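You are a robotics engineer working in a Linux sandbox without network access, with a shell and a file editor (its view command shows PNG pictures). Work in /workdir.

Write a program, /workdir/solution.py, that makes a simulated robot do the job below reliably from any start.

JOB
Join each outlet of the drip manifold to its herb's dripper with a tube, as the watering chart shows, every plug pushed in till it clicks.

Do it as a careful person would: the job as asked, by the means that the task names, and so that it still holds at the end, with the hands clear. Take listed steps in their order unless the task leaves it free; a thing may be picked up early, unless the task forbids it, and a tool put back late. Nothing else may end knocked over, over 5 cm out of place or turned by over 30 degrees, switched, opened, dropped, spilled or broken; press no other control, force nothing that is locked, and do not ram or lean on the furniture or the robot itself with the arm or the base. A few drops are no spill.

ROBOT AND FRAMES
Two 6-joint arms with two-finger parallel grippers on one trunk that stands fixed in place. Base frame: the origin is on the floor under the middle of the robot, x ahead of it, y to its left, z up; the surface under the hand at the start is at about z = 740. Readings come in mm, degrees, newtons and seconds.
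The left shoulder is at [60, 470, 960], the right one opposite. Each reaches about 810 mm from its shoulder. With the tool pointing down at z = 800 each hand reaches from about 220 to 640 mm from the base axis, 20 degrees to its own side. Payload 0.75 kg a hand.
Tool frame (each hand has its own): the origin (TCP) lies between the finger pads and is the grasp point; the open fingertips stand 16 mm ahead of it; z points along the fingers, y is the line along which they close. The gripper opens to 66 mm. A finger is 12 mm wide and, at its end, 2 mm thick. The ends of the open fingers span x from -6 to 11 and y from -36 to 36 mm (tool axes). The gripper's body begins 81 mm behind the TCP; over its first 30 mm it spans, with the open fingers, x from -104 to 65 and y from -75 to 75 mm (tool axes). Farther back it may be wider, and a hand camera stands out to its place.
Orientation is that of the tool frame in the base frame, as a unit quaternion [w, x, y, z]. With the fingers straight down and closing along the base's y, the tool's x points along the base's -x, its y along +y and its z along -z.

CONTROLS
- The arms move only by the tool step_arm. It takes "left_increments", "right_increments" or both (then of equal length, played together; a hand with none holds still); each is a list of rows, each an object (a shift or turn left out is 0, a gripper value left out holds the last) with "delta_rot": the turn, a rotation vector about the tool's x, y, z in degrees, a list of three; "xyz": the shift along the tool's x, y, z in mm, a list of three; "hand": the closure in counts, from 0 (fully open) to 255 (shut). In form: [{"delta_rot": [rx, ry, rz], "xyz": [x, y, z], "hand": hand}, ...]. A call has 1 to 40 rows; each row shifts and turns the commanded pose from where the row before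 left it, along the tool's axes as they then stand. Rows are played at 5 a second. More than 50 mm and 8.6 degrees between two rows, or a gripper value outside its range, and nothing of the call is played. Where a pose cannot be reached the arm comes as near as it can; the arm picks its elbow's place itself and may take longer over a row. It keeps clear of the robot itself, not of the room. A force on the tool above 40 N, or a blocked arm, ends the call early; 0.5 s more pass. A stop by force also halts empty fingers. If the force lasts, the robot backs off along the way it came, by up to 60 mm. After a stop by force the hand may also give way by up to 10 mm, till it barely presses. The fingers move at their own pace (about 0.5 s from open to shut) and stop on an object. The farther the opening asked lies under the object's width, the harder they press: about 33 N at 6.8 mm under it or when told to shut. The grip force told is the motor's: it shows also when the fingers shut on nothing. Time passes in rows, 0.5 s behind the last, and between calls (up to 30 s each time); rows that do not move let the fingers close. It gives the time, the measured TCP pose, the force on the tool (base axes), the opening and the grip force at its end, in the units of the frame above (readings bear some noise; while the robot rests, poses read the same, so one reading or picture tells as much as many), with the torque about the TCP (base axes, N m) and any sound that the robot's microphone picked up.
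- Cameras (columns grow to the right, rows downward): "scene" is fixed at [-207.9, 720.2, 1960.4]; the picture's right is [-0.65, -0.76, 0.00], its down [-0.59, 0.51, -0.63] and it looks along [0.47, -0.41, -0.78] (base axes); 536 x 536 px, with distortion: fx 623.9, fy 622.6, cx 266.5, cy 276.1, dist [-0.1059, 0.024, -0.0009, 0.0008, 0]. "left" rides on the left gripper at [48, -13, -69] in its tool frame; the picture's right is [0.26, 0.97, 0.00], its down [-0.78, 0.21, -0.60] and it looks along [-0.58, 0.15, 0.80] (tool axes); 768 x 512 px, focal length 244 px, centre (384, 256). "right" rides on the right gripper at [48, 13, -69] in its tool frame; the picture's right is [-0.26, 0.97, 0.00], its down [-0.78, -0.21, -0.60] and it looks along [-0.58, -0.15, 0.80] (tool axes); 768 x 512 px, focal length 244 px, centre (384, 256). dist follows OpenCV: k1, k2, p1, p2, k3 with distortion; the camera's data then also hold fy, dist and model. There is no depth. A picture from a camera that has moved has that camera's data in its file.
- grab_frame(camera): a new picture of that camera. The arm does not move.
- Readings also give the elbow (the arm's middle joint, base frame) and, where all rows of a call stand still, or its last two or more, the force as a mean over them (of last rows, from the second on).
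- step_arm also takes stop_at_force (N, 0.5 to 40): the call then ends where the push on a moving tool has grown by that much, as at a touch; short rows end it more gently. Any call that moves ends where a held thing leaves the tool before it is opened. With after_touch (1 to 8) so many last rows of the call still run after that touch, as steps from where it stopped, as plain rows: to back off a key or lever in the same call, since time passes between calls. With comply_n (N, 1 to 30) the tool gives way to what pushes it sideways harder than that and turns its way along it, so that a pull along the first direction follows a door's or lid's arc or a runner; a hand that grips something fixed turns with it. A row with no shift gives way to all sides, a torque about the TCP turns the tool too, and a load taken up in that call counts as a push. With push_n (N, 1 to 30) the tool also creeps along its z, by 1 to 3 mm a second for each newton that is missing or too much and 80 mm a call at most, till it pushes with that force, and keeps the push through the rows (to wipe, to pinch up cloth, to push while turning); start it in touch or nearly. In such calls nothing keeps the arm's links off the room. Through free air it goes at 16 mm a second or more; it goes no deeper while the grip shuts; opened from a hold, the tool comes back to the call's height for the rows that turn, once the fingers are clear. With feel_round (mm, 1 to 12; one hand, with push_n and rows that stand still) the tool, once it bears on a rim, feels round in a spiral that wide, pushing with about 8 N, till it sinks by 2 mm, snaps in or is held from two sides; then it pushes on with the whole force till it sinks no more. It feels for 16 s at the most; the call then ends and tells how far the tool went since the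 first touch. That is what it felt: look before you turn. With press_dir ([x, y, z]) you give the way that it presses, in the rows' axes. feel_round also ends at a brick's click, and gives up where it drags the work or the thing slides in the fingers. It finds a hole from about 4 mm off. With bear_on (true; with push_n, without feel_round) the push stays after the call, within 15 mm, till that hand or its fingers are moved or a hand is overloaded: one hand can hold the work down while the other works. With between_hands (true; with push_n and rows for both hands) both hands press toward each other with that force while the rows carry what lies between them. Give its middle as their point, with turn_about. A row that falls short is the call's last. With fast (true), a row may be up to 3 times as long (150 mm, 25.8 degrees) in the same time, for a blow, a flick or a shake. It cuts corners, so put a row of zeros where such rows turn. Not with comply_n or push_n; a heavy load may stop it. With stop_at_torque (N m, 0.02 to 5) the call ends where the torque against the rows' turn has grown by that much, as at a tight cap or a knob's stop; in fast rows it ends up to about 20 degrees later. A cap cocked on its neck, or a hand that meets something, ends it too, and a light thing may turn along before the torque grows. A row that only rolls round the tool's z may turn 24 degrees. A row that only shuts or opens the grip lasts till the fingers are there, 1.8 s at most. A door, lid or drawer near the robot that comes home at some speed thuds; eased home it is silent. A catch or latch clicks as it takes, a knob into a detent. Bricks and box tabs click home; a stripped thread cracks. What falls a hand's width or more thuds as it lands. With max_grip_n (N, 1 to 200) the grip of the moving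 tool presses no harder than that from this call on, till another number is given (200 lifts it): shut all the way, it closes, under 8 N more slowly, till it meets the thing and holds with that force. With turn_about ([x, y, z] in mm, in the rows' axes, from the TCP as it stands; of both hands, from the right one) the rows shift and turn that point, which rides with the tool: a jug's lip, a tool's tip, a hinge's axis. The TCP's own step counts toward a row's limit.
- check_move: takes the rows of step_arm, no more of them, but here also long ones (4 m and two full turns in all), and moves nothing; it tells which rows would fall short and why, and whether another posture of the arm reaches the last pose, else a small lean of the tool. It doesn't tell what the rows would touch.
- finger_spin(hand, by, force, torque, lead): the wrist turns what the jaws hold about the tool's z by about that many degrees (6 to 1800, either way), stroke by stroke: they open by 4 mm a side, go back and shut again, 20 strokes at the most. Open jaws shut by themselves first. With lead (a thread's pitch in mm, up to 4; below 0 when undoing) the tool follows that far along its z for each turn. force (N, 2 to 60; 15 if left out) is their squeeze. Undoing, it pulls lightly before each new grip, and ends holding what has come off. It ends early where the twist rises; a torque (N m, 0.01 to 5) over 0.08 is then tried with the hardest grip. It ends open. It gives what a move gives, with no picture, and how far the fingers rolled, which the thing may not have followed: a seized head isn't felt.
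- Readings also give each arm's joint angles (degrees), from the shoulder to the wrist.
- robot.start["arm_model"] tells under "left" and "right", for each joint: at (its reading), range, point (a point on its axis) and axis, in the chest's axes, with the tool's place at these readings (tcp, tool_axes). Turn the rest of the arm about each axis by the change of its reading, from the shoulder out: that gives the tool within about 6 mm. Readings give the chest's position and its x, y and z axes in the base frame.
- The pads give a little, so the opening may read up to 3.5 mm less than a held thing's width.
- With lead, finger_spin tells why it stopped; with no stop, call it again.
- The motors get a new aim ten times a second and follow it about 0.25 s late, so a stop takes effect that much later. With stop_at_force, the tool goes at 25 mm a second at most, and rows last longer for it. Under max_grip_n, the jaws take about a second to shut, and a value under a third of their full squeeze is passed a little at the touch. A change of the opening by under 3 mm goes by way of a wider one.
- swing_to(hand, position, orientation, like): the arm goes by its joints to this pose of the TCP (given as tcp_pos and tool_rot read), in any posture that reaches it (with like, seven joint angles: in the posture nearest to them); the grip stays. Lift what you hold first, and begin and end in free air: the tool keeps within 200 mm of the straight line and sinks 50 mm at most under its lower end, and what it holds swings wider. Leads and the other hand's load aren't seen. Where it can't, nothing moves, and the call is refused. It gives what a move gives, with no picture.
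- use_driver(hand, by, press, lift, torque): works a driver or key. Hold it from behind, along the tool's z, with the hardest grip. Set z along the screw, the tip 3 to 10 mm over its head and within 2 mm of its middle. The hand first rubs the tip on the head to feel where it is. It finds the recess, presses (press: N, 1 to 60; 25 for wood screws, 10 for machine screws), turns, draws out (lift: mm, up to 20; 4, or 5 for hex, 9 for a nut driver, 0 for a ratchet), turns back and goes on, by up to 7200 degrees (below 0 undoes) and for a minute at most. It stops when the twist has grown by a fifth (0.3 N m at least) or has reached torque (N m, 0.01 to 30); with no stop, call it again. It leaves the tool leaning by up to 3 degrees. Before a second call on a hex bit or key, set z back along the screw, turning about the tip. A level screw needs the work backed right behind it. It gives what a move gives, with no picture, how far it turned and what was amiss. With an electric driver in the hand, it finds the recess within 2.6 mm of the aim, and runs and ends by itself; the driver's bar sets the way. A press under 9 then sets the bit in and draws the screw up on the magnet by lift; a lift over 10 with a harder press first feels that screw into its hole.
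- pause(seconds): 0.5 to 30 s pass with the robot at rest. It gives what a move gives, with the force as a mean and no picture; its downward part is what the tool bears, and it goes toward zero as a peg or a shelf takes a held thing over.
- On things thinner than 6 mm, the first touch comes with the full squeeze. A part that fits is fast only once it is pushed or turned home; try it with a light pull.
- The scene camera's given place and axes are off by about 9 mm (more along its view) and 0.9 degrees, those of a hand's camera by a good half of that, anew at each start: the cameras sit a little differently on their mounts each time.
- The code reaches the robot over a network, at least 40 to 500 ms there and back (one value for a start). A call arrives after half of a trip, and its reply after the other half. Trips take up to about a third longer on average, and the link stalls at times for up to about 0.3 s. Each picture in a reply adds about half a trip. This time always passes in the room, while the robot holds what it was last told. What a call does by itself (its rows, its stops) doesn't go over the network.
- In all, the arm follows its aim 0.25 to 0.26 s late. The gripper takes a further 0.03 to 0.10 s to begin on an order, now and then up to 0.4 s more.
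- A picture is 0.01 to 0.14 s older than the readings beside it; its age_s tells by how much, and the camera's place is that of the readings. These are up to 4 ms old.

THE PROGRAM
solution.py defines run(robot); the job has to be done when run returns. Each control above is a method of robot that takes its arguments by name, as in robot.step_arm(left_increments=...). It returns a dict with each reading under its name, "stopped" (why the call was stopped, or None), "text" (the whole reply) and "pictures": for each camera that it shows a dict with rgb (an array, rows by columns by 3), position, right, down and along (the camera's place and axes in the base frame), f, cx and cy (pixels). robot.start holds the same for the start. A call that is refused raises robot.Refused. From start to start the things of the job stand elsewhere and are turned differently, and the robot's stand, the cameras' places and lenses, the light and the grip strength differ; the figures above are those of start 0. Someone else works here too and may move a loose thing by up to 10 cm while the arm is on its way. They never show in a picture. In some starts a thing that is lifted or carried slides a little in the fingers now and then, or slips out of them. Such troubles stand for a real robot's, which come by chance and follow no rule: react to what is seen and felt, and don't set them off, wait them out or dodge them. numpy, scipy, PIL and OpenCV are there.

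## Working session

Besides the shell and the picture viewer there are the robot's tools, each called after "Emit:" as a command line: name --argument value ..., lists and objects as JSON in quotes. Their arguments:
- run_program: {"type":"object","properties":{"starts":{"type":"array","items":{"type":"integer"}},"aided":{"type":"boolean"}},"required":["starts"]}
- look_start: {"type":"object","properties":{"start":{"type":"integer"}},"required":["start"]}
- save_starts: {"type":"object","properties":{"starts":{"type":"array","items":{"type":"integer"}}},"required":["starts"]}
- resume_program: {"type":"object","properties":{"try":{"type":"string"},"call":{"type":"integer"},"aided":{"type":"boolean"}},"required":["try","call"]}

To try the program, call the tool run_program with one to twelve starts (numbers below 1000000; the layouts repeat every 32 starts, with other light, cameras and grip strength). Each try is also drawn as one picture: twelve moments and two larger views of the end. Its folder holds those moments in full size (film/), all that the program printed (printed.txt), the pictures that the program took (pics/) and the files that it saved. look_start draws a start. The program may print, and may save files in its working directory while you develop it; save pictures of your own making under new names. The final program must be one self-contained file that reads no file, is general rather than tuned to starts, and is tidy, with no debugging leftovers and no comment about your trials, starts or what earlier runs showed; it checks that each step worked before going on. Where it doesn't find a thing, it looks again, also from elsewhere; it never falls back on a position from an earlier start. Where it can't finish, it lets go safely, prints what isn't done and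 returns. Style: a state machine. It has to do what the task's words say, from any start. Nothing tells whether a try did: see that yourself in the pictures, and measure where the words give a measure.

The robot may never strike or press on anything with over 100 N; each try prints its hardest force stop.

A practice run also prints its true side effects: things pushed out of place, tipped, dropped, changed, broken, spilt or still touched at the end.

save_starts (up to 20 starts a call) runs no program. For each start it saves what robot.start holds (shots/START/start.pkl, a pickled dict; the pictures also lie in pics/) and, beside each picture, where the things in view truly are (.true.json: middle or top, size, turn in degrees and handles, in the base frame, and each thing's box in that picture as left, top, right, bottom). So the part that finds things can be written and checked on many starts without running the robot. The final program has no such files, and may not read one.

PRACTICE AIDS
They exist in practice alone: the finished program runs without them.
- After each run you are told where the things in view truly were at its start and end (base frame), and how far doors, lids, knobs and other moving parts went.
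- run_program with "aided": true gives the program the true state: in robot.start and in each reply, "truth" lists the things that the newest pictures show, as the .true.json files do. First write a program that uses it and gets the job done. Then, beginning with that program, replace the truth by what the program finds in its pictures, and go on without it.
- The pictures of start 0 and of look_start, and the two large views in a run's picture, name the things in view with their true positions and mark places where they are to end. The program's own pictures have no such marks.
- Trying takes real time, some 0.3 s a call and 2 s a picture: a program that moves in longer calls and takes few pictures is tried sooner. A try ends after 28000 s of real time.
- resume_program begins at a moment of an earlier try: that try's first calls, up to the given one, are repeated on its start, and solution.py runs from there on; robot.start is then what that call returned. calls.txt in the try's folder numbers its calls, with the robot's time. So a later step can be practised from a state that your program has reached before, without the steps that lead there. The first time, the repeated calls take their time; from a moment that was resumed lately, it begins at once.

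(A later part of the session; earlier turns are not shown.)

Emit:
run_program --starts '[0,1,4,13,15,17,20,23,24,25,26,27]' --aided true

```text
start 0: the program ran to its end; ended at 1124 s after 819 calls; force stops 0; side effects: dl tube0 b is still touched; picture: runs/035_start0/film.png
truly, at the start (base frame, mm): drip tube middle [558.0, 322.0, 743.0]; tube plug middle [476.0, 317.0, 747.0], turned -117.0 degrees; tube plug middle [459.0, 283.0, 747.0], turned -117.0 degrees; drip tube middle [441.0, 471.0, 743.0]; tube plug middle [332.0, 452.0, 747.0], turned -57.0 degrees; tube plug middle [352.0, 420.0, 747.0], turned -57.0 degrees; drip tube middle [617.0, 572.0, 743.0]; tube plug middle [512.0, 543.0, 747.0], turned -64.0 degrees; tube plug middle [528.0, 509.0, 747.0], turned -64.0 degrees; drip tube middle [470.0, -190.0, 743.0]; tube plug middle [391.0, -111.0, 747.0], turned -124.0 degrees; tube plug middle [362.0, -163.0, 747.0], turned -116.0 degrees; drip tube middle [465.0, -244.0, 745.0]; tube plug middle [357.0, -236.0, 747.0], turned -85.0 degrees; tube plug middle [359.0, -277.0, 747.0], turned -80.0 degrees; drip tube middle [426.0, -341.0, 743.0]
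truly, at the end (base frame, mm): drip tube middle [526.0, -34.0, 910.0]; tube plug middle [540.0, -102.0, 831.0], turned 176.0 degrees; tube plug middle [436.0, 11.0, 838.0], turned 146.0 degrees; drip tube middle [517.0, -14.0, 896.0]; tube plug middle [439.0, -16.0, 800.0], turned -82.0 degrees; tube plug middle [545.0, 41.0, 830.0], turned -111.0 degrees; drip tube middle [492.0, 36.0, 914.0]; tube plug middle [437.0, 85.0, 801.0], turned -94.0 degrees; tube plug middle [543.0, -30.0, 830.0], turned 48.0 degrees; drip tube middle [470.0, -190.0, 743.0]; tube plug middle [391.0, -111.0, 747.0], turned -124.0 degrees; tube plug middle [362.0, -163.0, 747.0], turned -116.0 degrees; drip tube middle [465.0, -244.0, 745.0]; tube plug middle [357.0, -236.0, 747.0], turned -85.0 degrees; tube plug middle [359.0, -277.0, 747.0], turned -80.0 degrees; drip tube middle [426.0, -341.0, 743.0]
[149] INSERT: the plug has not clicked
[232] INSERT: the plug has not clicked
[292] INSERT: the plug has not clicked
[336] INSERT: the plug has not clicked
[443] INSERT: the plug has not clicked
[487] INSERT: the plug has not clicked
[490] INSERT: the plug does not get to its dripper as it sits in the right hand
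[577] INSERT: the plug has not clicked
[658] forced shift
[662] INSERT: the dripper is not where it was
[667] INSERT: the plug does not get to its dripper as it sits in the right hand
[692] TAKE: the fingers have not shut on the plug
[718] INSERT: the dripper is not where it was
[723] INSERT: the dripper is not where it was
[797] INSERT: the plug has not clicked
[819] INSERT: the plug has not clicked
dev stop
[819] Not done: outlet 1 is not joined to its dripper.
[819] Not done: outlet 2 is not joined to its dripper.
[819] Not done: outlet 4 is not joined to its dripper.
[819] Not done: outlet 5 is not joined to its dripper.
taken [2, 5] [3, 4, 5] calls 819 pics 133 t 1124 real 2104

start 1: the program ran to its end; ended at 909 s after 648 calls; force stops 0; side effects: none; picture: runs/035_start1/film.png
truly, at the start (base frame, mm): drip tube middle [489.0, 327.0, 743.0]; tube plug middle [384.0, 302.0, 747.0], turned -71.0 degrees; tube plug middle [397.0, 266.0, 747.0], turned -71.0 degrees; drip tube middle [486.0, 434.0, 743.0]; tube plug middle [380.0, 418.0, 747.0], turned -74.0 degrees; tube plug middle [383.0, 402.0, 747.0], turned -80.0 degrees; drip tube middle [515.0, 513.0, 745.0]; tube plug middle [420.0, 553.0, 749.0], turned 58.0 degrees; tube plug middle [411.0, 538.0, 747.0], turned 82.0 degrees; drip tube middle [595.0, -209.0, 757.0]; tube plug middle [511.0, -197.0, 747.0], turned -114.0 degrees; tube plug middle [496.0, -232.0, 747.0], turned -114.0 degrees; drip tube middle [419.0, -228.0, 743.0]; tube plug middle [345.0, -148.0, 747.0], turned -127.0 degrees; tube plug middle [323.0, -178.0, 747.0], turned -127.0 degrees; drip tube middle [603.0, -337.0, 743.0]
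truly, at the end (base frame, mm): drip tube middle [468.0, 22.0, 910.0]; tube plug middle [413.0, 6.0, 800.0], turned -91.0 degrees; tube plug middle [535.0, 58.0, 830.0], turned -104.0 degrees; drip tube middle [510.0, 76.0, 903.0]; tube plug middle [432.0, 107.0, 801.0], turned -37.0 degrees; tube plug middle [533.0, -14.0, 830.0], turned -99.0 degrees; drip tube middle [324.0, -2.0, 745.0]; tube plug middle [326.0, 106.0, 748.0], turned -11.0 degrees; tube plug middle [353.0, 102.0, 748.0], turned -6.0 degrees; drip tube middle [595.0, -209.0, 757.0]; tube plug middle [511.0, -197.0, 747.0], turned -114.0 degrees; tube plug middle [496.0, -232.0, 747.0], turned -114.0 degrees; drip tube middle [419.0, -228.0, 743.0]; tube plug middle [345.0, -148.0, 747.0], turned -127.0 degrees; tube plug middle [323.0, -178.0, 747.0], turned -127.0 degrees; drip tube middle [603.0, -337.0, 743.0]
[154] INSERT: the plug has not clicked
[257] INSERT: the plug has not clicked
[260] INSERT: the plug does not get to its dripper as it sits in the right hand
[323] INSERT: the plug has not clicked
[364] INSERT: the plug has not clicked
[520] INSERT: the plug has not clicked
[561] INSERT: the plug has not clicked
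[645] forced slip left
[646] heard thud, thud
on.py", line 1613, in run
    state = self.advance(state)
  File "solution.py", line 2197, in advance2
    say(f'== {state.name} call {_N[0]} outlet {job.outlet} real {_time.time() - _T0:.0f}'); return advance(state)
                                                                                                   ~~~~~~~^^^^^^^
  File "solution.py", line 1618, in advance
    return getattr(self, state.name.lower())()
           ~~~~~~~~~~~~~~~~~~~~~~~~~~~~~~~~~^^
  File "solution.py", line 1858, in take
    giver = self.loaded[0]
            ~~~~~~~~~~~^^^
IndexError: list index out of range

taken [2, 5] [3, 4] calls 648 pics 93 t 908 real 1678

start 4: the program ran to its end; ended at 773 s after 601 calls; force stops 0; side effects: none; picture: runs/035_start4/film.png
truly, at the start (base frame, mm): drip tube middle [534.0, 413.0, 743.0]; tube plug middle [436.0, 361.0, 747.0], turned -54.0 degrees; tube plug middle [457.0, 343.0, 747.0], turned -61.0 degrees; drip tube middle [436.0, 393.0, 745.0]; tube plug middle [335.0, 385.0, 747.0], turned -90.0 degrees; tube plug middle [335.0, 347.0, 747.0], turned -92.0 degrees; drip tube middle [510.0, 464.0, 746.0]; tube plug middle [409.0, 500.0, 747.0], turned -98.0 degrees; tube plug middle [400.0, 462.0, 747.0], turned -97.0 degrees; drip tube middle [424.0, -46.0, 743.0]; tube plug middle [316.0, -27.0, 747.0], turned -89.0 degrees; tube plug middle [317.0, -65.0, 747.0], turned -89.0 degrees; drip tube middle [506.0, -133.0, 743.0]; tube plug middle [395.0, -131.0, 747.0], turned -71.0 degrees; tube plug middle [407.0, -167.0, 747.0], turned -71.0 degrees; drip tube middle [475.0, -287.0, 743.0]
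truly, at the end (base frame, mm): drip tube middle [467.0, -49.0, 837.0]; tube plug middle [397.0, -37.0, 755.0], turned -94.0 degrees; tube plug middle [484.0, -76.0, 754.0], turned -94.0 degrees; drip tube middle [500.0, 9.0, 888.0]; tube plug middle [528.0, 80.0, 830.0], turned 174.0 degrees; tube plug middle [432.0, 12.0, 800.0], turned -97.0 degrees; drip tube middle [495.0, 67.0, 913.0]; tube plug middle [531.0, 8.0, 830.0], turned 46.0 degrees; tube plug middle [432.0, 115.0, 800.0], turned -86.0 degrees; drip tube middle [472.0, -19.0, 912.0]; tube plug middle [534.0, -65.0, 830.0], turned 61.0 degrees; tube plug middle [432.0, 46.0, 800.0], turned -80.0 degrees; drip tube middle [506.0, -131.0, 743.0]; tube plug middle [394.0, -114.0, 747.0], turned -79.0 degrees; tube plug middle [407.0, -167.0, 747.0], turned -71.0 degrees; drip tube middle [475.0, -287.0, 743.0]
[57] TAKE: the fingers have not shut on the plug
[239] TAKE: the hanging plug is not seen
[252] TAKE: no hanging plug is found
[265] TAKE: no hanging plug is found
[278] TAKE: no hanging plug is found
[417] forced shift
[421] INSERT: the dripper is not where it was
[426] INSERT: the dripper is not where it was
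[452] CARRY: the plug has slipped from the left hand
[466] heard pop
[479] TAKE: no hanging plug is found
[494] TAKE: the hanging plug is not seen
[507] TAKE: no hanging plug is found
[520] TAKE: no hanging plug is found
dev stop
[601] Not done: outlet 1 is not joined to its dripper.
[601] Not done: outlet 2 is not joined to its dripper.
[601] Not done: outlet 4 is not joined to its dripper.
taken [2, 4, 5] [3, 4, 5] calls 601 pics 149 t 773 real 1514

start 13: the program ran to its end; ended at 644 s after 533 calls; force stops 0; side effects: dl tube2 b is still touched; picture: runs/035_start13/film.png
truly, at the start (base frame, mm): drip tube middle [549.0, 307.0, 743.0]; tube plug middle [462.0, 342.0, 747.0], turned -128.0 degrees; tube plug middle [438.0, 312.0, 747.0], turned -128.0 degrees; drip tube middle [453.0, 365.0, 743.0]; tube plug middle [358.0, 398.0, 747.0], turned -118.0 degrees; tube plug middle [341.0, 365.0, 747.0], turned -118.0 degrees; drip tube middle [440.0, 554.0, 743.0]; tube plug middle [331.0, 540.0, 747.0], turned -73.0 degrees; tube plug middle [343.0, 504.0, 747.0], turned -73.0 degrees; drip tube middle [466.0, -202.0, 743.0]; tube plug middle [357.0, -195.0, 747.0], turned -84.0 degrees; tube plug middle [361.0, -233.0, 747.0], turned -84.0 degrees; drip tube middle [602.0, -283.0, 743.0]; tube plug middle [497.0, -253.0, 747.0], turned -96.0 degrees; tube plug middle [494.0, -291.0, 747.0], turned -96.0 degrees; drip tube middle [476.0, -346.0, 743.0]
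truly, at the end (base frame, mm): drip tube middle [549.0, 307.0, 743.0]; tube plug middle [462.0, 342.0, 747.0], turned -128.0 degrees; tube plug middle [438.0, 312.0, 747.0], turned -128.0 degrees; drip tube middle [453.0, 365.0, 743.0]; tube plug middle [358.0, 398.0, 747.0], turned -118.0 degrees; tube plug middle [341.0, 365.0, 747.0], turned -118.0 degrees; drip tube middle [509.0, -51.0, 898.0]; tube plug middle [531.0, 26.0, 830.0], turned 43.0 degrees; tube plug middle [452.0, -32.0, 832.0], turned -103.0 degrees; drip tube middle [466.0, -202.0, 743.0]; tube plug middle [357.0, -195.0, 747.0], turned -84.0 degrees; tube plug middle [361.0, -233.0, 747.0], turned -84.0 degrees; drip tube middle [602.0, -283.0, 743.0]; tube plug middle [497.0, -253.0, 747.0], turned -96.0 degrees; tube plug middle [494.0, -291.0, 747.0], turned -96.0 degrees; drip tube middle [476.0, -346.0, 743.0]
[55] TAKE: the hanging plug is not seen
[84] TAKE: the hanging plug does not come to rest
[260] INSERT: the plug has not clicked
[327] INSERT: the plug has not clicked
[373] INSERT: the plug has not clicked
[420] INSERT: the plug has not clicked
[464] INSERT: the plug has not clicked
[533] INSERT: the plug has not clicked
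dev stop
[533] Not done: outlet 1 is not joined to its dripper.
[533] Not done: outlet 2 is not joined to its dripper.
[533] Not done: outlet 3 is not joined to its dripper.
[533] Not done: outlet 4 is not joined to its dripper.
[533] Not done: outlet 5 is not joined to its dripper.
[533] Not done: outlet 6 is not joined to its dripper.
taken [] [3] calls 533 pics 77 t 644 real 1239

start 15: the program ran to its end; ended at 596 s after 436 calls; force stops 0; side effects: none; picture: runs/035_start15/film.png
truly, at the start (base frame, mm): drip tube middle [490.0, 323.0, 743.0]; tube plug middle [420.0, 289.0, 747.0], turned -98.0 degrees; tube plug middle [415.0, 252.0, 747.0], turned -98.0 degrees; drip tube middle [650.0, 480.0, 743.0]; tube plug middle [542.0, 466.0, 747.0], turned -73.0 degrees; tube plug middle [553.0, 430.0, 747.0], turned -73.0 degrees; drip tube middle [439.0, 542.0, 743.0]; tube plug middle [330.0, 552.0, 747.0], turned -85.0 degrees; tube plug middle [333.0, 515.0, 747.0], turned -85.0 degrees; drip tube middle [614.0, -199.0, 743.0]; tube plug middle [516.0, -187.0, 747.0], turned -86.0 degrees; tube plug middle [518.0, -225.0, 747.0], turned -87.0 degrees; drip tube middle [412.0, -247.0, 743.0]; tube plug middle [303.0, -249.0, 747.0], turned -79.0 degrees; tube plug middle [311.0, -286.0, 747.0], turned -79.0 degrees; drip tube middle [384.0, -328.0, 743.0]
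truly, at the end (base frame, mm): drip tube middle [339.0, 84.0, 745.0]; tube plug middle [319.0, 9.0, 756.0], turned -51.0 degrees; tube plug middle [291.0, 0.0, 747.0], turned -84.0 degrees; drip tube middle [469.0, 59.0, 913.0]; tube plug middle [411.0, 104.0, 800.0], turned -100.0 degrees; tube plug middle [514.0, -8.0, 830.0], turned -70.0 degrees; drip tube middle [495.0, 19.0, 862.0]; tube plug middle [516.0, 66.0, 830.0], turned 75.0 degrees; tube plug middle [401.0, 3.0, 800.0], turned -106.0 degrees; drip tube middle [614.0, -199.0, 743.0]; tube plug middle [516.0, -187.0, 747.0], turned -86.0 degrees; tube plug middle [518.0, -225.0, 747.0], turned -87.0 degrees; drip tube middle [412.0, -247.0, 743.0]; tube plug middle [303.0, -249.0, 747.0], turned -79.0 degrees; tube plug middle [311.0, -286.0, 747.0], turned -79.0 degrees; drip tube middle [384.0, -328.0, 743.0]
[209] INSERT: the plug has not clicked
[252] INSERT: the plug has not clicked
[293] INSERT: the plug has not clicked
[433] forced slip left
[434] heard thud
on.py", line 1613, in run
    state = self.advance(state)
  File "solution.py", line 2197, in advance2
    say(f'== {state.name} call {_N[0]} outlet {job.outlet} real {_time.time() - _T0:.0f}'); return advance(state)
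                                                                                                   ~~~~~~~^^^^^^^
  File "solution.py", line 1618, in advance
    return getattr(self, state.name.lower())()
           ~~~~~~~~~~~~~~~~~~~~~~~~~~~~~~~~~^^
  File "solution.py", line 1858, in take
    giver = self.loaded[0]
            ~~~~~~~~~~~^^^
IndexError: list index out of range

taken [2, 5] [3, 4] calls 436 pics 66 t 596 real 1117

start 17: the program ran to its end; ended at 805 s after 521 calls; force stops 0; side effects: dl tube0 a is still touched; dl tube0 b is still touched; picture: runs/035_start17/film.png
truly, at the start (base frame, mm): drip tube middle [466.0, 291.0, 743.0]; tube plug middle [359.0, 312.0, 747.0], turned -91.0 degrees; tube plug middle [359.0, 274.0, 747.0], turned -91.0 degrees; drip tube middle [497.0, 411.0, 743.0]; tube plug middle [410.0, 478.0, 747.0], turned -118.0 degrees; tube plug middle [392.0, 444.0, 747.0], turned -118.0 degrees; drip tube middle [483.0, 581.0, 743.0]; tube plug middle [382.0, 620.0, 747.0], turned -101.0 degrees; tube plug middle [374.0, 583.0, 747.0], turned -101.0 degrees; drip tube middle [551.0, -129.0, 743.0]; tube plug middle [444.0, -129.0, 747.0], turned -77.0 degrees; tube plug middle [447.0, -166.0, 747.0], turned -82.0 degrees; drip tube middle [452.0, -133.0, 745.0]; tube plug middle [346.0, -111.0, 747.0], turned -91.0 degrees; tube plug middle [344.0, -156.0, 747.0], turned -87.0 degrees; drip tube middle [450.0, -350.0, 743.0]
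truly, at the end (base frame, mm): drip tube middle [566.0, -31.0, 1061.0]; tube plug middle [467.0, 24.0, 1082.0], turned -134.0 degrees; tube plug middle [548.0, -65.0, 918.0], turned -1.0 degrees; drip tube middle [497.0, 411.0, 743.0]; tube plug middle [410.0, 478.0, 747.0], turned -118.0 degrees; tube plug middle [392.0, 444.0, 747.0], turned -118.0 degrees; drip tube middle [483.0, 581.0, 743.0]; tube plug middle [382.0, 620.0, 747.0], turned -101.0 degrees; tube plug middle [374.0, 583.0, 747.0], turned -101.0 degrees; drip tube middle [551.0, -129.0, 743.0]; tube plug middle [444.0, -129.0, 747.0], turned -77.0 degrees; tube plug middle [447.0, -166.0, 747.0], turned -82.0 degrees; drip tube middle [452.0, -133.0, 745.0]; tube plug middle [346.0, -111.0, 747.0], turned -91.0 degrees; tube plug middle [344.0, -156.0, 747.0], turned -87.0 degrees; drip tube middle [450.0, -350.0, 743.0]
[150] INSERT: the plug has not clicked
[243] INSERT: the plug has not clicked
[303] INSERT: the plug has not clicked
[352] INSERT: the plug has not clicked
[393] INSERT: the plug has not clicked
[456] INSERT: the plug does not come to rest over its socket
[518] INSERT: the plug has not clicked
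[521] INSERT: the plug does not get to its dripper as it sits in the right hand
dev stop
[521] Not done: outlet 1 is not joined to its dripper.
[521] Not done: outlet 2 is not joined to its dripper.
[521] Not done: outlet 3 is not joined to its dripper.
[521] Not done: outlet 4 is not joined to its dripper.
[521] Not done: outlet 5 is not joined to its dripper.
[521] Not done: outlet 6 is not joined to its dripper.
taken [] [] calls 521 pics 71 t 804 real 1452

start 20: the program ran to its end; ended at 1070 s after 804 calls; force stops 0; side effects: dl tube2 a is still touched; dl tube2 b is still touched; picture: runs/035_start20/film.png
truly, at the start (base frame, mm): drip tube middle [406.0, 358.0, 747.0]; tube plug middle [305.0, 398.0, 747.0], turned -101.0 degrees; tube plug middle [298.0, 361.0, 747.0], turned -101.0 degrees; drip tube middle [506.0, 432.0, 743.0]; tube plug middle [399.0, 412.0, 747.0], turned -69.0 degrees; tube plug middle [412.0, 376.0, 747.0], turned -69.0 degrees; drip tube middle [535.0, 514.0, 743.0]; tube plug middle [435.0, 558.0, 747.0], turned -104.0 degrees; tube plug middle [426.0, 521.0, 747.0], turned -104.0 degrees; drip tube middle [505.0, -103.0, 787.0]; tube plug middle [416.0, -104.0, 747.0], turned -80.0 degrees; tube plug middle [423.0, -141.0, 747.0], turned -80.0 degrees; drip tube middle [537.0, -247.0, 743.0]; tube plug middle [428.0, -245.0, 747.0], turned -81.0 degrees; tube plug middle [434.0, -283.0, 747.0], turned -81.0 degrees; drip tube middle [538.0, -341.0, 743.0]
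truly, at the end (base frame, mm): drip tube middle [494.0, 39.0, 912.0]; tube plug middle [442.0, -7.0, 800.0], turned -93.0 degrees; tube plug middle [547.0, 44.0, 831.0], turned -58.0 degrees; drip tube middle [506.0, 432.0, 743.0]; tube plug middle [399.0, 412.0, 747.0], turned -69.0 degrees; tube plug middle [412.0, 376.0, 747.0], turned -69.0 degrees; drip tube middle [530.0, -21.0, 1029.0]; tube plug middle [429.0, 52.0, 1081.0], turned -134.0 degrees; tube plug middle [553.0, -27.0, 865.0], turned -92.0 degrees; drip tube middle [495.0, -101.0, 779.0]; tube plug middle [404.0, -106.0, 748.0], turned -76.0 degrees; tube plug middle [410.0, -145.0, 748.0], turned -77.0 degrees; drip tube middle [537.0, -247.0, 743.0]; tube plug middle [428.0, -245.0, 747.0], turned -81.0 degrees; tube plug middle [434.0, -283.0, 747.0], turned -81.0 degrees; drip tube middle [538.0, -341.0, 743.0]
[144] INSERT: the plug has not clicked
[229] INSERT: the plug has not clicked
[260] TAKE: the hanging plug does not come to rest
[322] INSERT: the plug has not clicked
[364] INSERT: the plug has not clicked
[407] INSERT: the plug has not clicked
[452] INSERT: the plug has not clicked
[601] INSERT: the plug has not clicked
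[643] INSERT: the plug has not clicked
[713] INSERT: the plug has not clicked
[756] INSERT: the plug has not clicked
[804] INSERT: the plug has not clicked
dev stop
[804] Not done: outlet 1 is not joined to its dripper.
[804] Not done: outlet 2 is not joined to its dripper.
[804] Not done: outlet 3 is not joined to its dripper.
[804] Not done: outlet 4 is not joined to its dripper.
[804] Not done: outlet 5 is not joined to its dripper.
taken [5] [3] calls 804 pics 113 t 1070 real 2019

start 23: the program ran to its end; ended at 499 s after 351 calls; force stops 0; side effects: dl tube2 b is still touched; dl tube2 a is still touched; dl tube2 is still touched; picture: runs/035_start23/film.png
truly, at the start (base frame, mm): drip tube middle [558.0, 354.0, 743.0]; tube plug middle [456.0, 317.0, 747.0], turned -62.0 degrees; tube plug middle [473.0, 286.0, 747.0], turned -60.0 degrees; drip tube middle [613.0, 473.0, 745.0]; tube plug middle [519.0, 429.0, 749.0], turned 108.0 degrees; tube plug middle [527.0, 410.0, 747.0], turned 131.0 degrees; drip tube middle [508.0, 486.0, 743.0]; tube plug middle [414.0, 438.0, 747.0], turned -61.0 degrees; tube plug middle [432.0, 404.0, 747.0], turned -61.0 degrees; drip tube middle [472.0, -133.0, 743.0]; tube plug middle [363.0, -122.0, 747.0], turned -86.0 degrees; tube plug middle [366.0, -160.0, 747.0], turned -86.0 degrees; drip tube middle [643.0, -303.0, 743.0]; tube plug middle [548.0, -249.0, 747.0], turned -109.0 degrees; tube plug middle [535.0, -285.0, 747.0], turned -109.0 degrees; drip tube middle [611.0, -417.0, 743.0]
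truly, at the end (base frame, mm): drip tube middle [558.0, 354.0, 743.0]; tube plug middle [456.0, 317.0, 747.0], turned -62.0 degrees; tube plug middle [473.0, 286.0, 747.0], turned -60.0 degrees; drip tube middle [613.0, 473.0, 745.0]; tube plug middle [519.0, 429.0, 749.0], turned 108.0 degrees; tube plug middle [527.0, 410.0, 747.0], turned 131.0 degrees; drip tube middle [234.0, -63.0, 1126.0]; tube plug middle [205.0, -176.0, 1027.0], turned -47.0 degrees; tube plug middle [325.0, 70.0, 1185.0], turned -180.0 degrees; drip tube middle [472.0, -133.0, 743.0]; tube plug middle [363.0, -122.0, 747.0], turned -86.0 degrees; tube plug middle [366.0, -160.0, 747.0], turned -86.0 degrees; drip tube middle [643.0, -303.0, 743.0]; tube plug middle [548.0, -249.0, 747.0], turned -109.0 degrees; tube plug middle [535.0, -285.0, 747.0], turned -109.0 degrees; drip tube middle [611.0, -417.0, 743.0]
[209] INSERT: the plug has not clicked
[222] TAKE: the fingers have not shut on the tube
[236] TAKE: the fingers have not shut on the tube
[250] TAKE: the fingers have not shut on the tube
[269] UNPLUG: the plug does not come out
[282] heard pop
[325] TAKE: the hanging plug is not seen
[338] TAKE: no hanging plug is found
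[351] TAKE: no hanging plug is found
dev stop
[351] Not done: outlet 1 is not joined to its dripper.
[351] Not done: outlet 2 is not joined to its dripper.
[351] Not done: outlet 3 is not joined to its dripper.
[351] Not done: outlet 4 is not joined to its dripper.
[351] Not done: outlet 5 is not joined to its dripper.
[351] Not done: outlet 6 is not joined to its dripper.
taken [] [] calls 351 pics 68 t 499 real 1023

start 24: the program ran to its end; ended at 808 s after 626 calls; force stops 0; side effects: none; picture: runs/035_start24/film.png
truly, at the start (base frame, mm): drip tube middle [485.0, 384.0, 743.0]; tube plug middle [376.0, 367.0, 747.0], turned -62.0 degrees; tube plug middle [393.0, 334.0, 747.0], turned -62.0 degrees; drip tube middle [579.0, 443.0, 743.0]; tube plug middle [471.0, 462.0, 747.0], turned -90.0 degrees; tube plug middle [471.0, 424.0, 747.0], turned -90.0 degrees; drip tube middle [421.0, 503.0, 743.0]; tube plug middle [316.0, 474.0, 747.0], turned -64.0 degrees; tube plug middle [332.0, 440.0, 747.0], turned -64.0 degrees; drip tube middle [500.0, -182.0, 743.0]; tube plug middle [394.0, -148.0, 747.0], turned -79.0 degrees; tube plug middle [401.0, -185.0, 747.0], turned -79.0 degrees; drip tube middle [647.0, -302.0, 743.0]; tube plug middle [541.0, -277.0, 747.0], turned -93.0 degrees; tube plug middle [539.0, -314.0, 747.0], turned -93.0 degrees; drip tube middle [410.0, -241.0, 743.0]
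truly, at the end (base frame, mm): drip tube middle [453.0, -45.0, 911.0]; tube plug middle [401.0, 27.0, 800.0], turned -90.0 degrees; tube plug middle [502.0, -122.0, 831.0], turned -88.0 degrees; drip tube middle [477.0, 43.0, 906.0]; tube plug middle [406.0, 95.0, 800.0], turned -91.0 degrees; tube plug middle [508.0, -49.0, 830.0], turned -70.0 degrees; drip tube middle [452.0, 15.0, 913.0]; tube plug middle [400.0, -7.0, 800.0], turned -91.0 degrees; tube plug middle [513.0, 21.0, 830.0], turned -80.0 degrees; drip tube middle [500.0, -182.0, 743.0]; tube plug middle [394.0, -148.0, 747.0], turned -79.0 degrees; tube plug middle [401.0, -185.0, 747.0], turned -79.0 degrees; drip tube middle [647.0, -302.0, 743.0]; tube plug middle [541.0, -277.0, 747.0], turned -93.0 degrees; tube plug middle [539.0, -314.0, 747.0], turned -93.0 degrees; drip tube middle [410.0, -241.0, 743.0]
[260] INSERT: the plug has not clicked
[304] INSERT: the plug has not clicked
[379] TAKE: the fingers have not shut on the plug
[399] forced shift
[403] INSERT: the dripper is not where it was
[408] INSERT: the dripper is not where it was
[461] INSERT: the plug has not clicked
[501] INSERT: the plug has not clicked
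[563] INSERT: the plug has not clicked
dev stop
[626] Not done: outlet 1 is not joined to its dripper.
[626] Not done: outlet 2 is not joined to its dripper.
[626] Not done: outlet 4 is not joined to its dripper.
taken [2, 4, 5] [3, 4, 5] calls 626 pics 99 t 808 real 1573

start 25: the program ran to its end; ended at 627 s after 488 calls; force stops 0; side effects: dl tube1 b is still touched; dl tube1 a is still touched; picture: runs/035_start25/film.png
truly, at the start (base frame, mm): drip tube middle [402.0, 308.0, 743.0]; tube plug middle [302.0, 350.0, 747.0], turned -103.0 degrees; tube plug middle [293.0, 313.0, 747.0], turned -103.0 degrees; drip tube middle [503.0, 419.0, 747.0]; tube plug middle [399.0, 412.0, 748.0], turned 85.0 degrees; tube plug middle [402.0, 388.0, 747.0], turned 113.0 degrees; drip tube middle [406.0, 424.0, 743.0]; tube plug middle [306.0, 468.0, 747.0], turned -104.0 degrees; tube plug middle [297.0, 432.0, 747.0], turned -103.0 degrees; drip tube middle [523.0, -190.0, 745.0]; tube plug middle [436.0, -135.0, 749.0], turned 46.0 degrees; tube plug middle [424.0, -149.0, 747.0], turned 74.0 degrees; drip tube middle [487.0, -266.0, 743.0]; tube plug middle [383.0, -253.0, 747.0], turned -89.0 degrees; tube plug middle [378.0, -279.0, 747.0], turned -90.0 degrees; drip tube middle [444.0, -367.0, 743.0]
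truly, at the end (base frame, mm): drip tube middle [505.0, -32.0, 890.0]; tube plug middle [543.0, 34.0, 830.0], turned 32.0 degrees; tube plug middle [440.0, -7.0, 800.0], turned -91.0 degrees; drip tube middle [335.0, 2.0, 1066.0]; tube plug middle [339.0, 40.0, 889.0], turned 68.0 degrees; tube plug middle [316.0, 71.0, 1174.0], turned -149.0 degrees; drip tube middle [441.0, 299.0, 749.0]; tube plug middle [533.0, 388.0, 747.0], turned 171.0 degrees; tube plug middle [328.0, 400.0, 751.0], turned -149.0 degrees; drip tube middle [523.0, -190.0, 745.0]; tube plug middle [436.0, -135.0, 749.0], turned 46.0 degrees; tube plug middle [424.0, -149.0, 747.0], turned 74.0 degrees; drip tube middle [487.0, -266.0, 743.0]; tube plug middle [383.0, -253.0, 747.0], turned -89.0 degrees; tube plug middle [378.0, -279.0, 747.0], turned -90.0 degrees; drip tube middle [444.0, -367.0, 743.0]
[27] SURVEY: a word of the chart is hidden
[91] TAKE: the hanging plug is not seen
[118] TAKE: the hanging plug does not come to rest
[291] INSERT: the plug has not clicked
[322] heard thud
[337] TAKE: the hanging plug is not seen
[350] TAKE: no hanging plug is found
[363] TAKE: no hanging plug is found
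[376] TAKE: no hanging plug is found
[416] TAKE: the hanging plug is not seen
[441] TAKE: the hanging plug is not seen
[469] INSERT: the plug does not get to its dripper as it sits in the right hand
[488] TAKE: the hanging plug is not seen
dev stop
[488] Not done: outlet 1 is not joined to its dripper.
[488] Not done: outlet 2 is not joined to its dripper.
[488] Not done: outlet 3 is not joined to its dripper.
[488] Not done: outlet 4 is not joined to its dripper.
[488] Not done: outlet 5 is not joined to its dripper.
taken [5] [3] calls 488 pics 134 t 626 real 1202

start 26: the program ran to its end; ended at 1100 s after 777 calls; force stops 0; side effects: none; picture: runs/035_start26/film.png
truly, at the start (base frame, mm): drip tube middle [470.0, 274.0, 743.0]; tube plug middle [391.0, 242.0, 747.0], turned -94.0 degrees; tube plug middle [388.0, 205.0, 747.0], turned -94.0 degrees; drip tube middle [458.0, 408.0, 743.0]; tube plug middle [355.0, 443.0, 747.0], turned -99.0 degrees; tube plug middle [349.0, 406.0, 747.0], turned -99.0 degrees; drip tube middle [640.0, 448.0, 743.0]; tube plug middle [565.0, 527.0, 747.0], turned -126.0 degrees; tube plug middle [543.0, 497.0, 747.0], turned -126.0 degrees; drip tube middle [456.0, -207.0, 743.0]; tube plug middle [347.0, -222.0, 747.0], turned -69.0 degrees; tube plug middle [361.0, -257.0, 747.0], turned -69.0 degrees; drip tube middle [539.0, -280.0, 743.0]; tube plug middle [431.0, -265.0, 747.0], turned -88.0 degrees; tube plug middle [432.0, -303.0, 747.0], turned -88.0 degrees; drip tube middle [630.0, -330.0, 743.0]
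truly, at the end (base frame, mm): drip tube middle [456.0, -39.0, 907.0]; tube plug middle [399.0, -12.0, 801.0], turned -21.0 degrees; tube plug middle [521.0, -122.0, 830.0], turned -38.0 degrees; drip tube middle [456.0, -36.0, 905.0]; tube plug middle [397.0, -46.0, 800.0], turned -94.0 degrees; tube plug middle [516.0, 21.0, 831.0], turned -103.0 degrees; drip tube middle [447.0, -14.0, 904.0]; tube plug middle [519.0, -50.0, 830.0], turned 35.0 degrees; tube plug middle [406.0, 56.0, 800.0], turned -97.0 degrees; drip tube middle [456.0, -207.0, 743.0]; tube plug middle [347.0, -222.0, 747.0], turned -69.0 degrees; tube plug middle [361.0, -257.0, 747.0], turned -69.0 degrees; drip tube middle [539.0, -280.0, 743.0]; tube plug middle [431.0, -265.0, 747.0], turned -88.0 degrees; tube plug middle [432.0, -303.0, 747.0], turned -88.0 degrees; drip tube middle [630.0, -330.0, 743.0]
[151] INSERT: the plug has not clicked
[172] CARRY: the plug has slipped from the right hand
[285] INSERT: the plug has not clicked
[352] INSERT: the plug has not clicked
[355] INSERT: the plug does not get to its dripper as it sits in the right hand
[434] INSERT: the plug has not clicked
[494] TAKE: the hanging plug is not seen
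[517] TAKE: the fingers have not shut on the plug
[658] forced shift
[662] INSERT: the dripper is not where it was
[667] INSERT: the dripper is not where it was
[711] INSERT: the plug has not clicked
dev stop
[777] Not done: outlet 1 is not joined to its dripper.
[777] Not done: outlet 2 is not joined to its dripper.
[777] Not done: outlet 4 is not joined to its dripper.
taken [2, 4, 5] [3, 4, 5] calls 777 pics 143 t 1100 real 1920

start 27: the program ran to its end; ended at 473 s after 401 calls; force stops 0; side effects: none; picture: runs/035_start27/film.png
truly, at the start (base frame, mm): drip tube middle [617.0, 420.0, 743.0]; tube plug middle [525.0, 467.0, 747.0], turned -119.0 degrees; tube plug middle [506.0, 434.0, 747.0], turned -120.0 degrees; drip tube middle [549.0, 492.0, 743.0]; tube plug middle [459.0, 492.0, 747.0], turned -111.0 degrees; tube plug middle [445.0, 456.0, 747.0], turned -111.0 degrees; drip tube middle [506.0, 533.0, 743.0]; tube plug middle [404.0, 543.0, 747.0], turned -99.0 degrees; tube plug middle [398.0, 506.0, 747.0], turned -99.0 degrees; drip tube middle [510.0, 6.0, 764.0]; tube plug middle [420.0, -44.0, 747.0], turned -53.0 degrees; tube plug middle [443.0, -75.0, 747.0], turned -53.0 degrees; drip tube middle [495.0, -97.0, 743.0]; tube plug middle [390.0, -129.0, 747.0], turned -63.0 degrees; tube plug middle [408.0, -163.0, 747.0], turned -63.0 degrees; drip tube middle [467.0, -337.0, 743.0]
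truly, at the end (base frame, mm): drip tube middle [616.0, 419.0, 743.0]; tube plug middle [522.0, 459.0, 747.0], turned -115.0 degrees; tube plug middle [506.0, 434.0, 747.0], turned -120.0 degrees; drip tube middle [544.0, 103.0, 888.0]; tube plug middle [468.0, 124.0, 800.0], turned -14.0 degrees; tube plug middle [592.0, -8.0, 830.0], turned -66.0 degrees; drip tube middle [541.0, 161.0, 901.0]; tube plug middle [463.0, 192.0, 800.0], turned -90.0 degrees; tube plug middle [584.0, 64.0, 830.0], turned -51.0 degrees; drip tube middle [510.0, 6.0, 764.0]; tube plug middle [420.0, -44.0, 747.0], turned -53.0 degrees; tube plug middle [443.0, -75.0, 747.0], turned -53.0 degrees; drip tube middle [495.0, -97.0, 743.0]; tube plug middle [390.0, -129.0, 747.0], turned -63.0 degrees; tube plug middle [408.0, -163.0, 747.0], turned -63.0 degrees; drip tube middle [378.0, 63.0, 746.0]
[27] SURVEY: the right camera has seen too few sockets
[361] INSERT: the plug has not clicked
[398] forced slip right
[399] heard thud, thud
on.py", line 1613, in run
    state = self.advance(state)
  File "solution.py", line 2197, in advance2
    say(f'== {state.name} call {_N[0]} outlet {job.outlet} real {_time.time() - _T0:.0f}'); return advance(state)
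                                                                                                   ~~~~~~~^^^^^^^
  File "solution.py", line 1618, in advance
    return getattr(self, state.name.lower())()
           ~~~~~~~~~~~~~~~~~~~~~~~~~~~~~~~~~^^
  File "solution.py", line 1858, in take
    giver = self.loaded[0]
            ~~~~~~~~~~~^^^
IndexError: list index out of range

taken [2, 4] [4, 5] calls 401 pics 81 t 473 real 942
```

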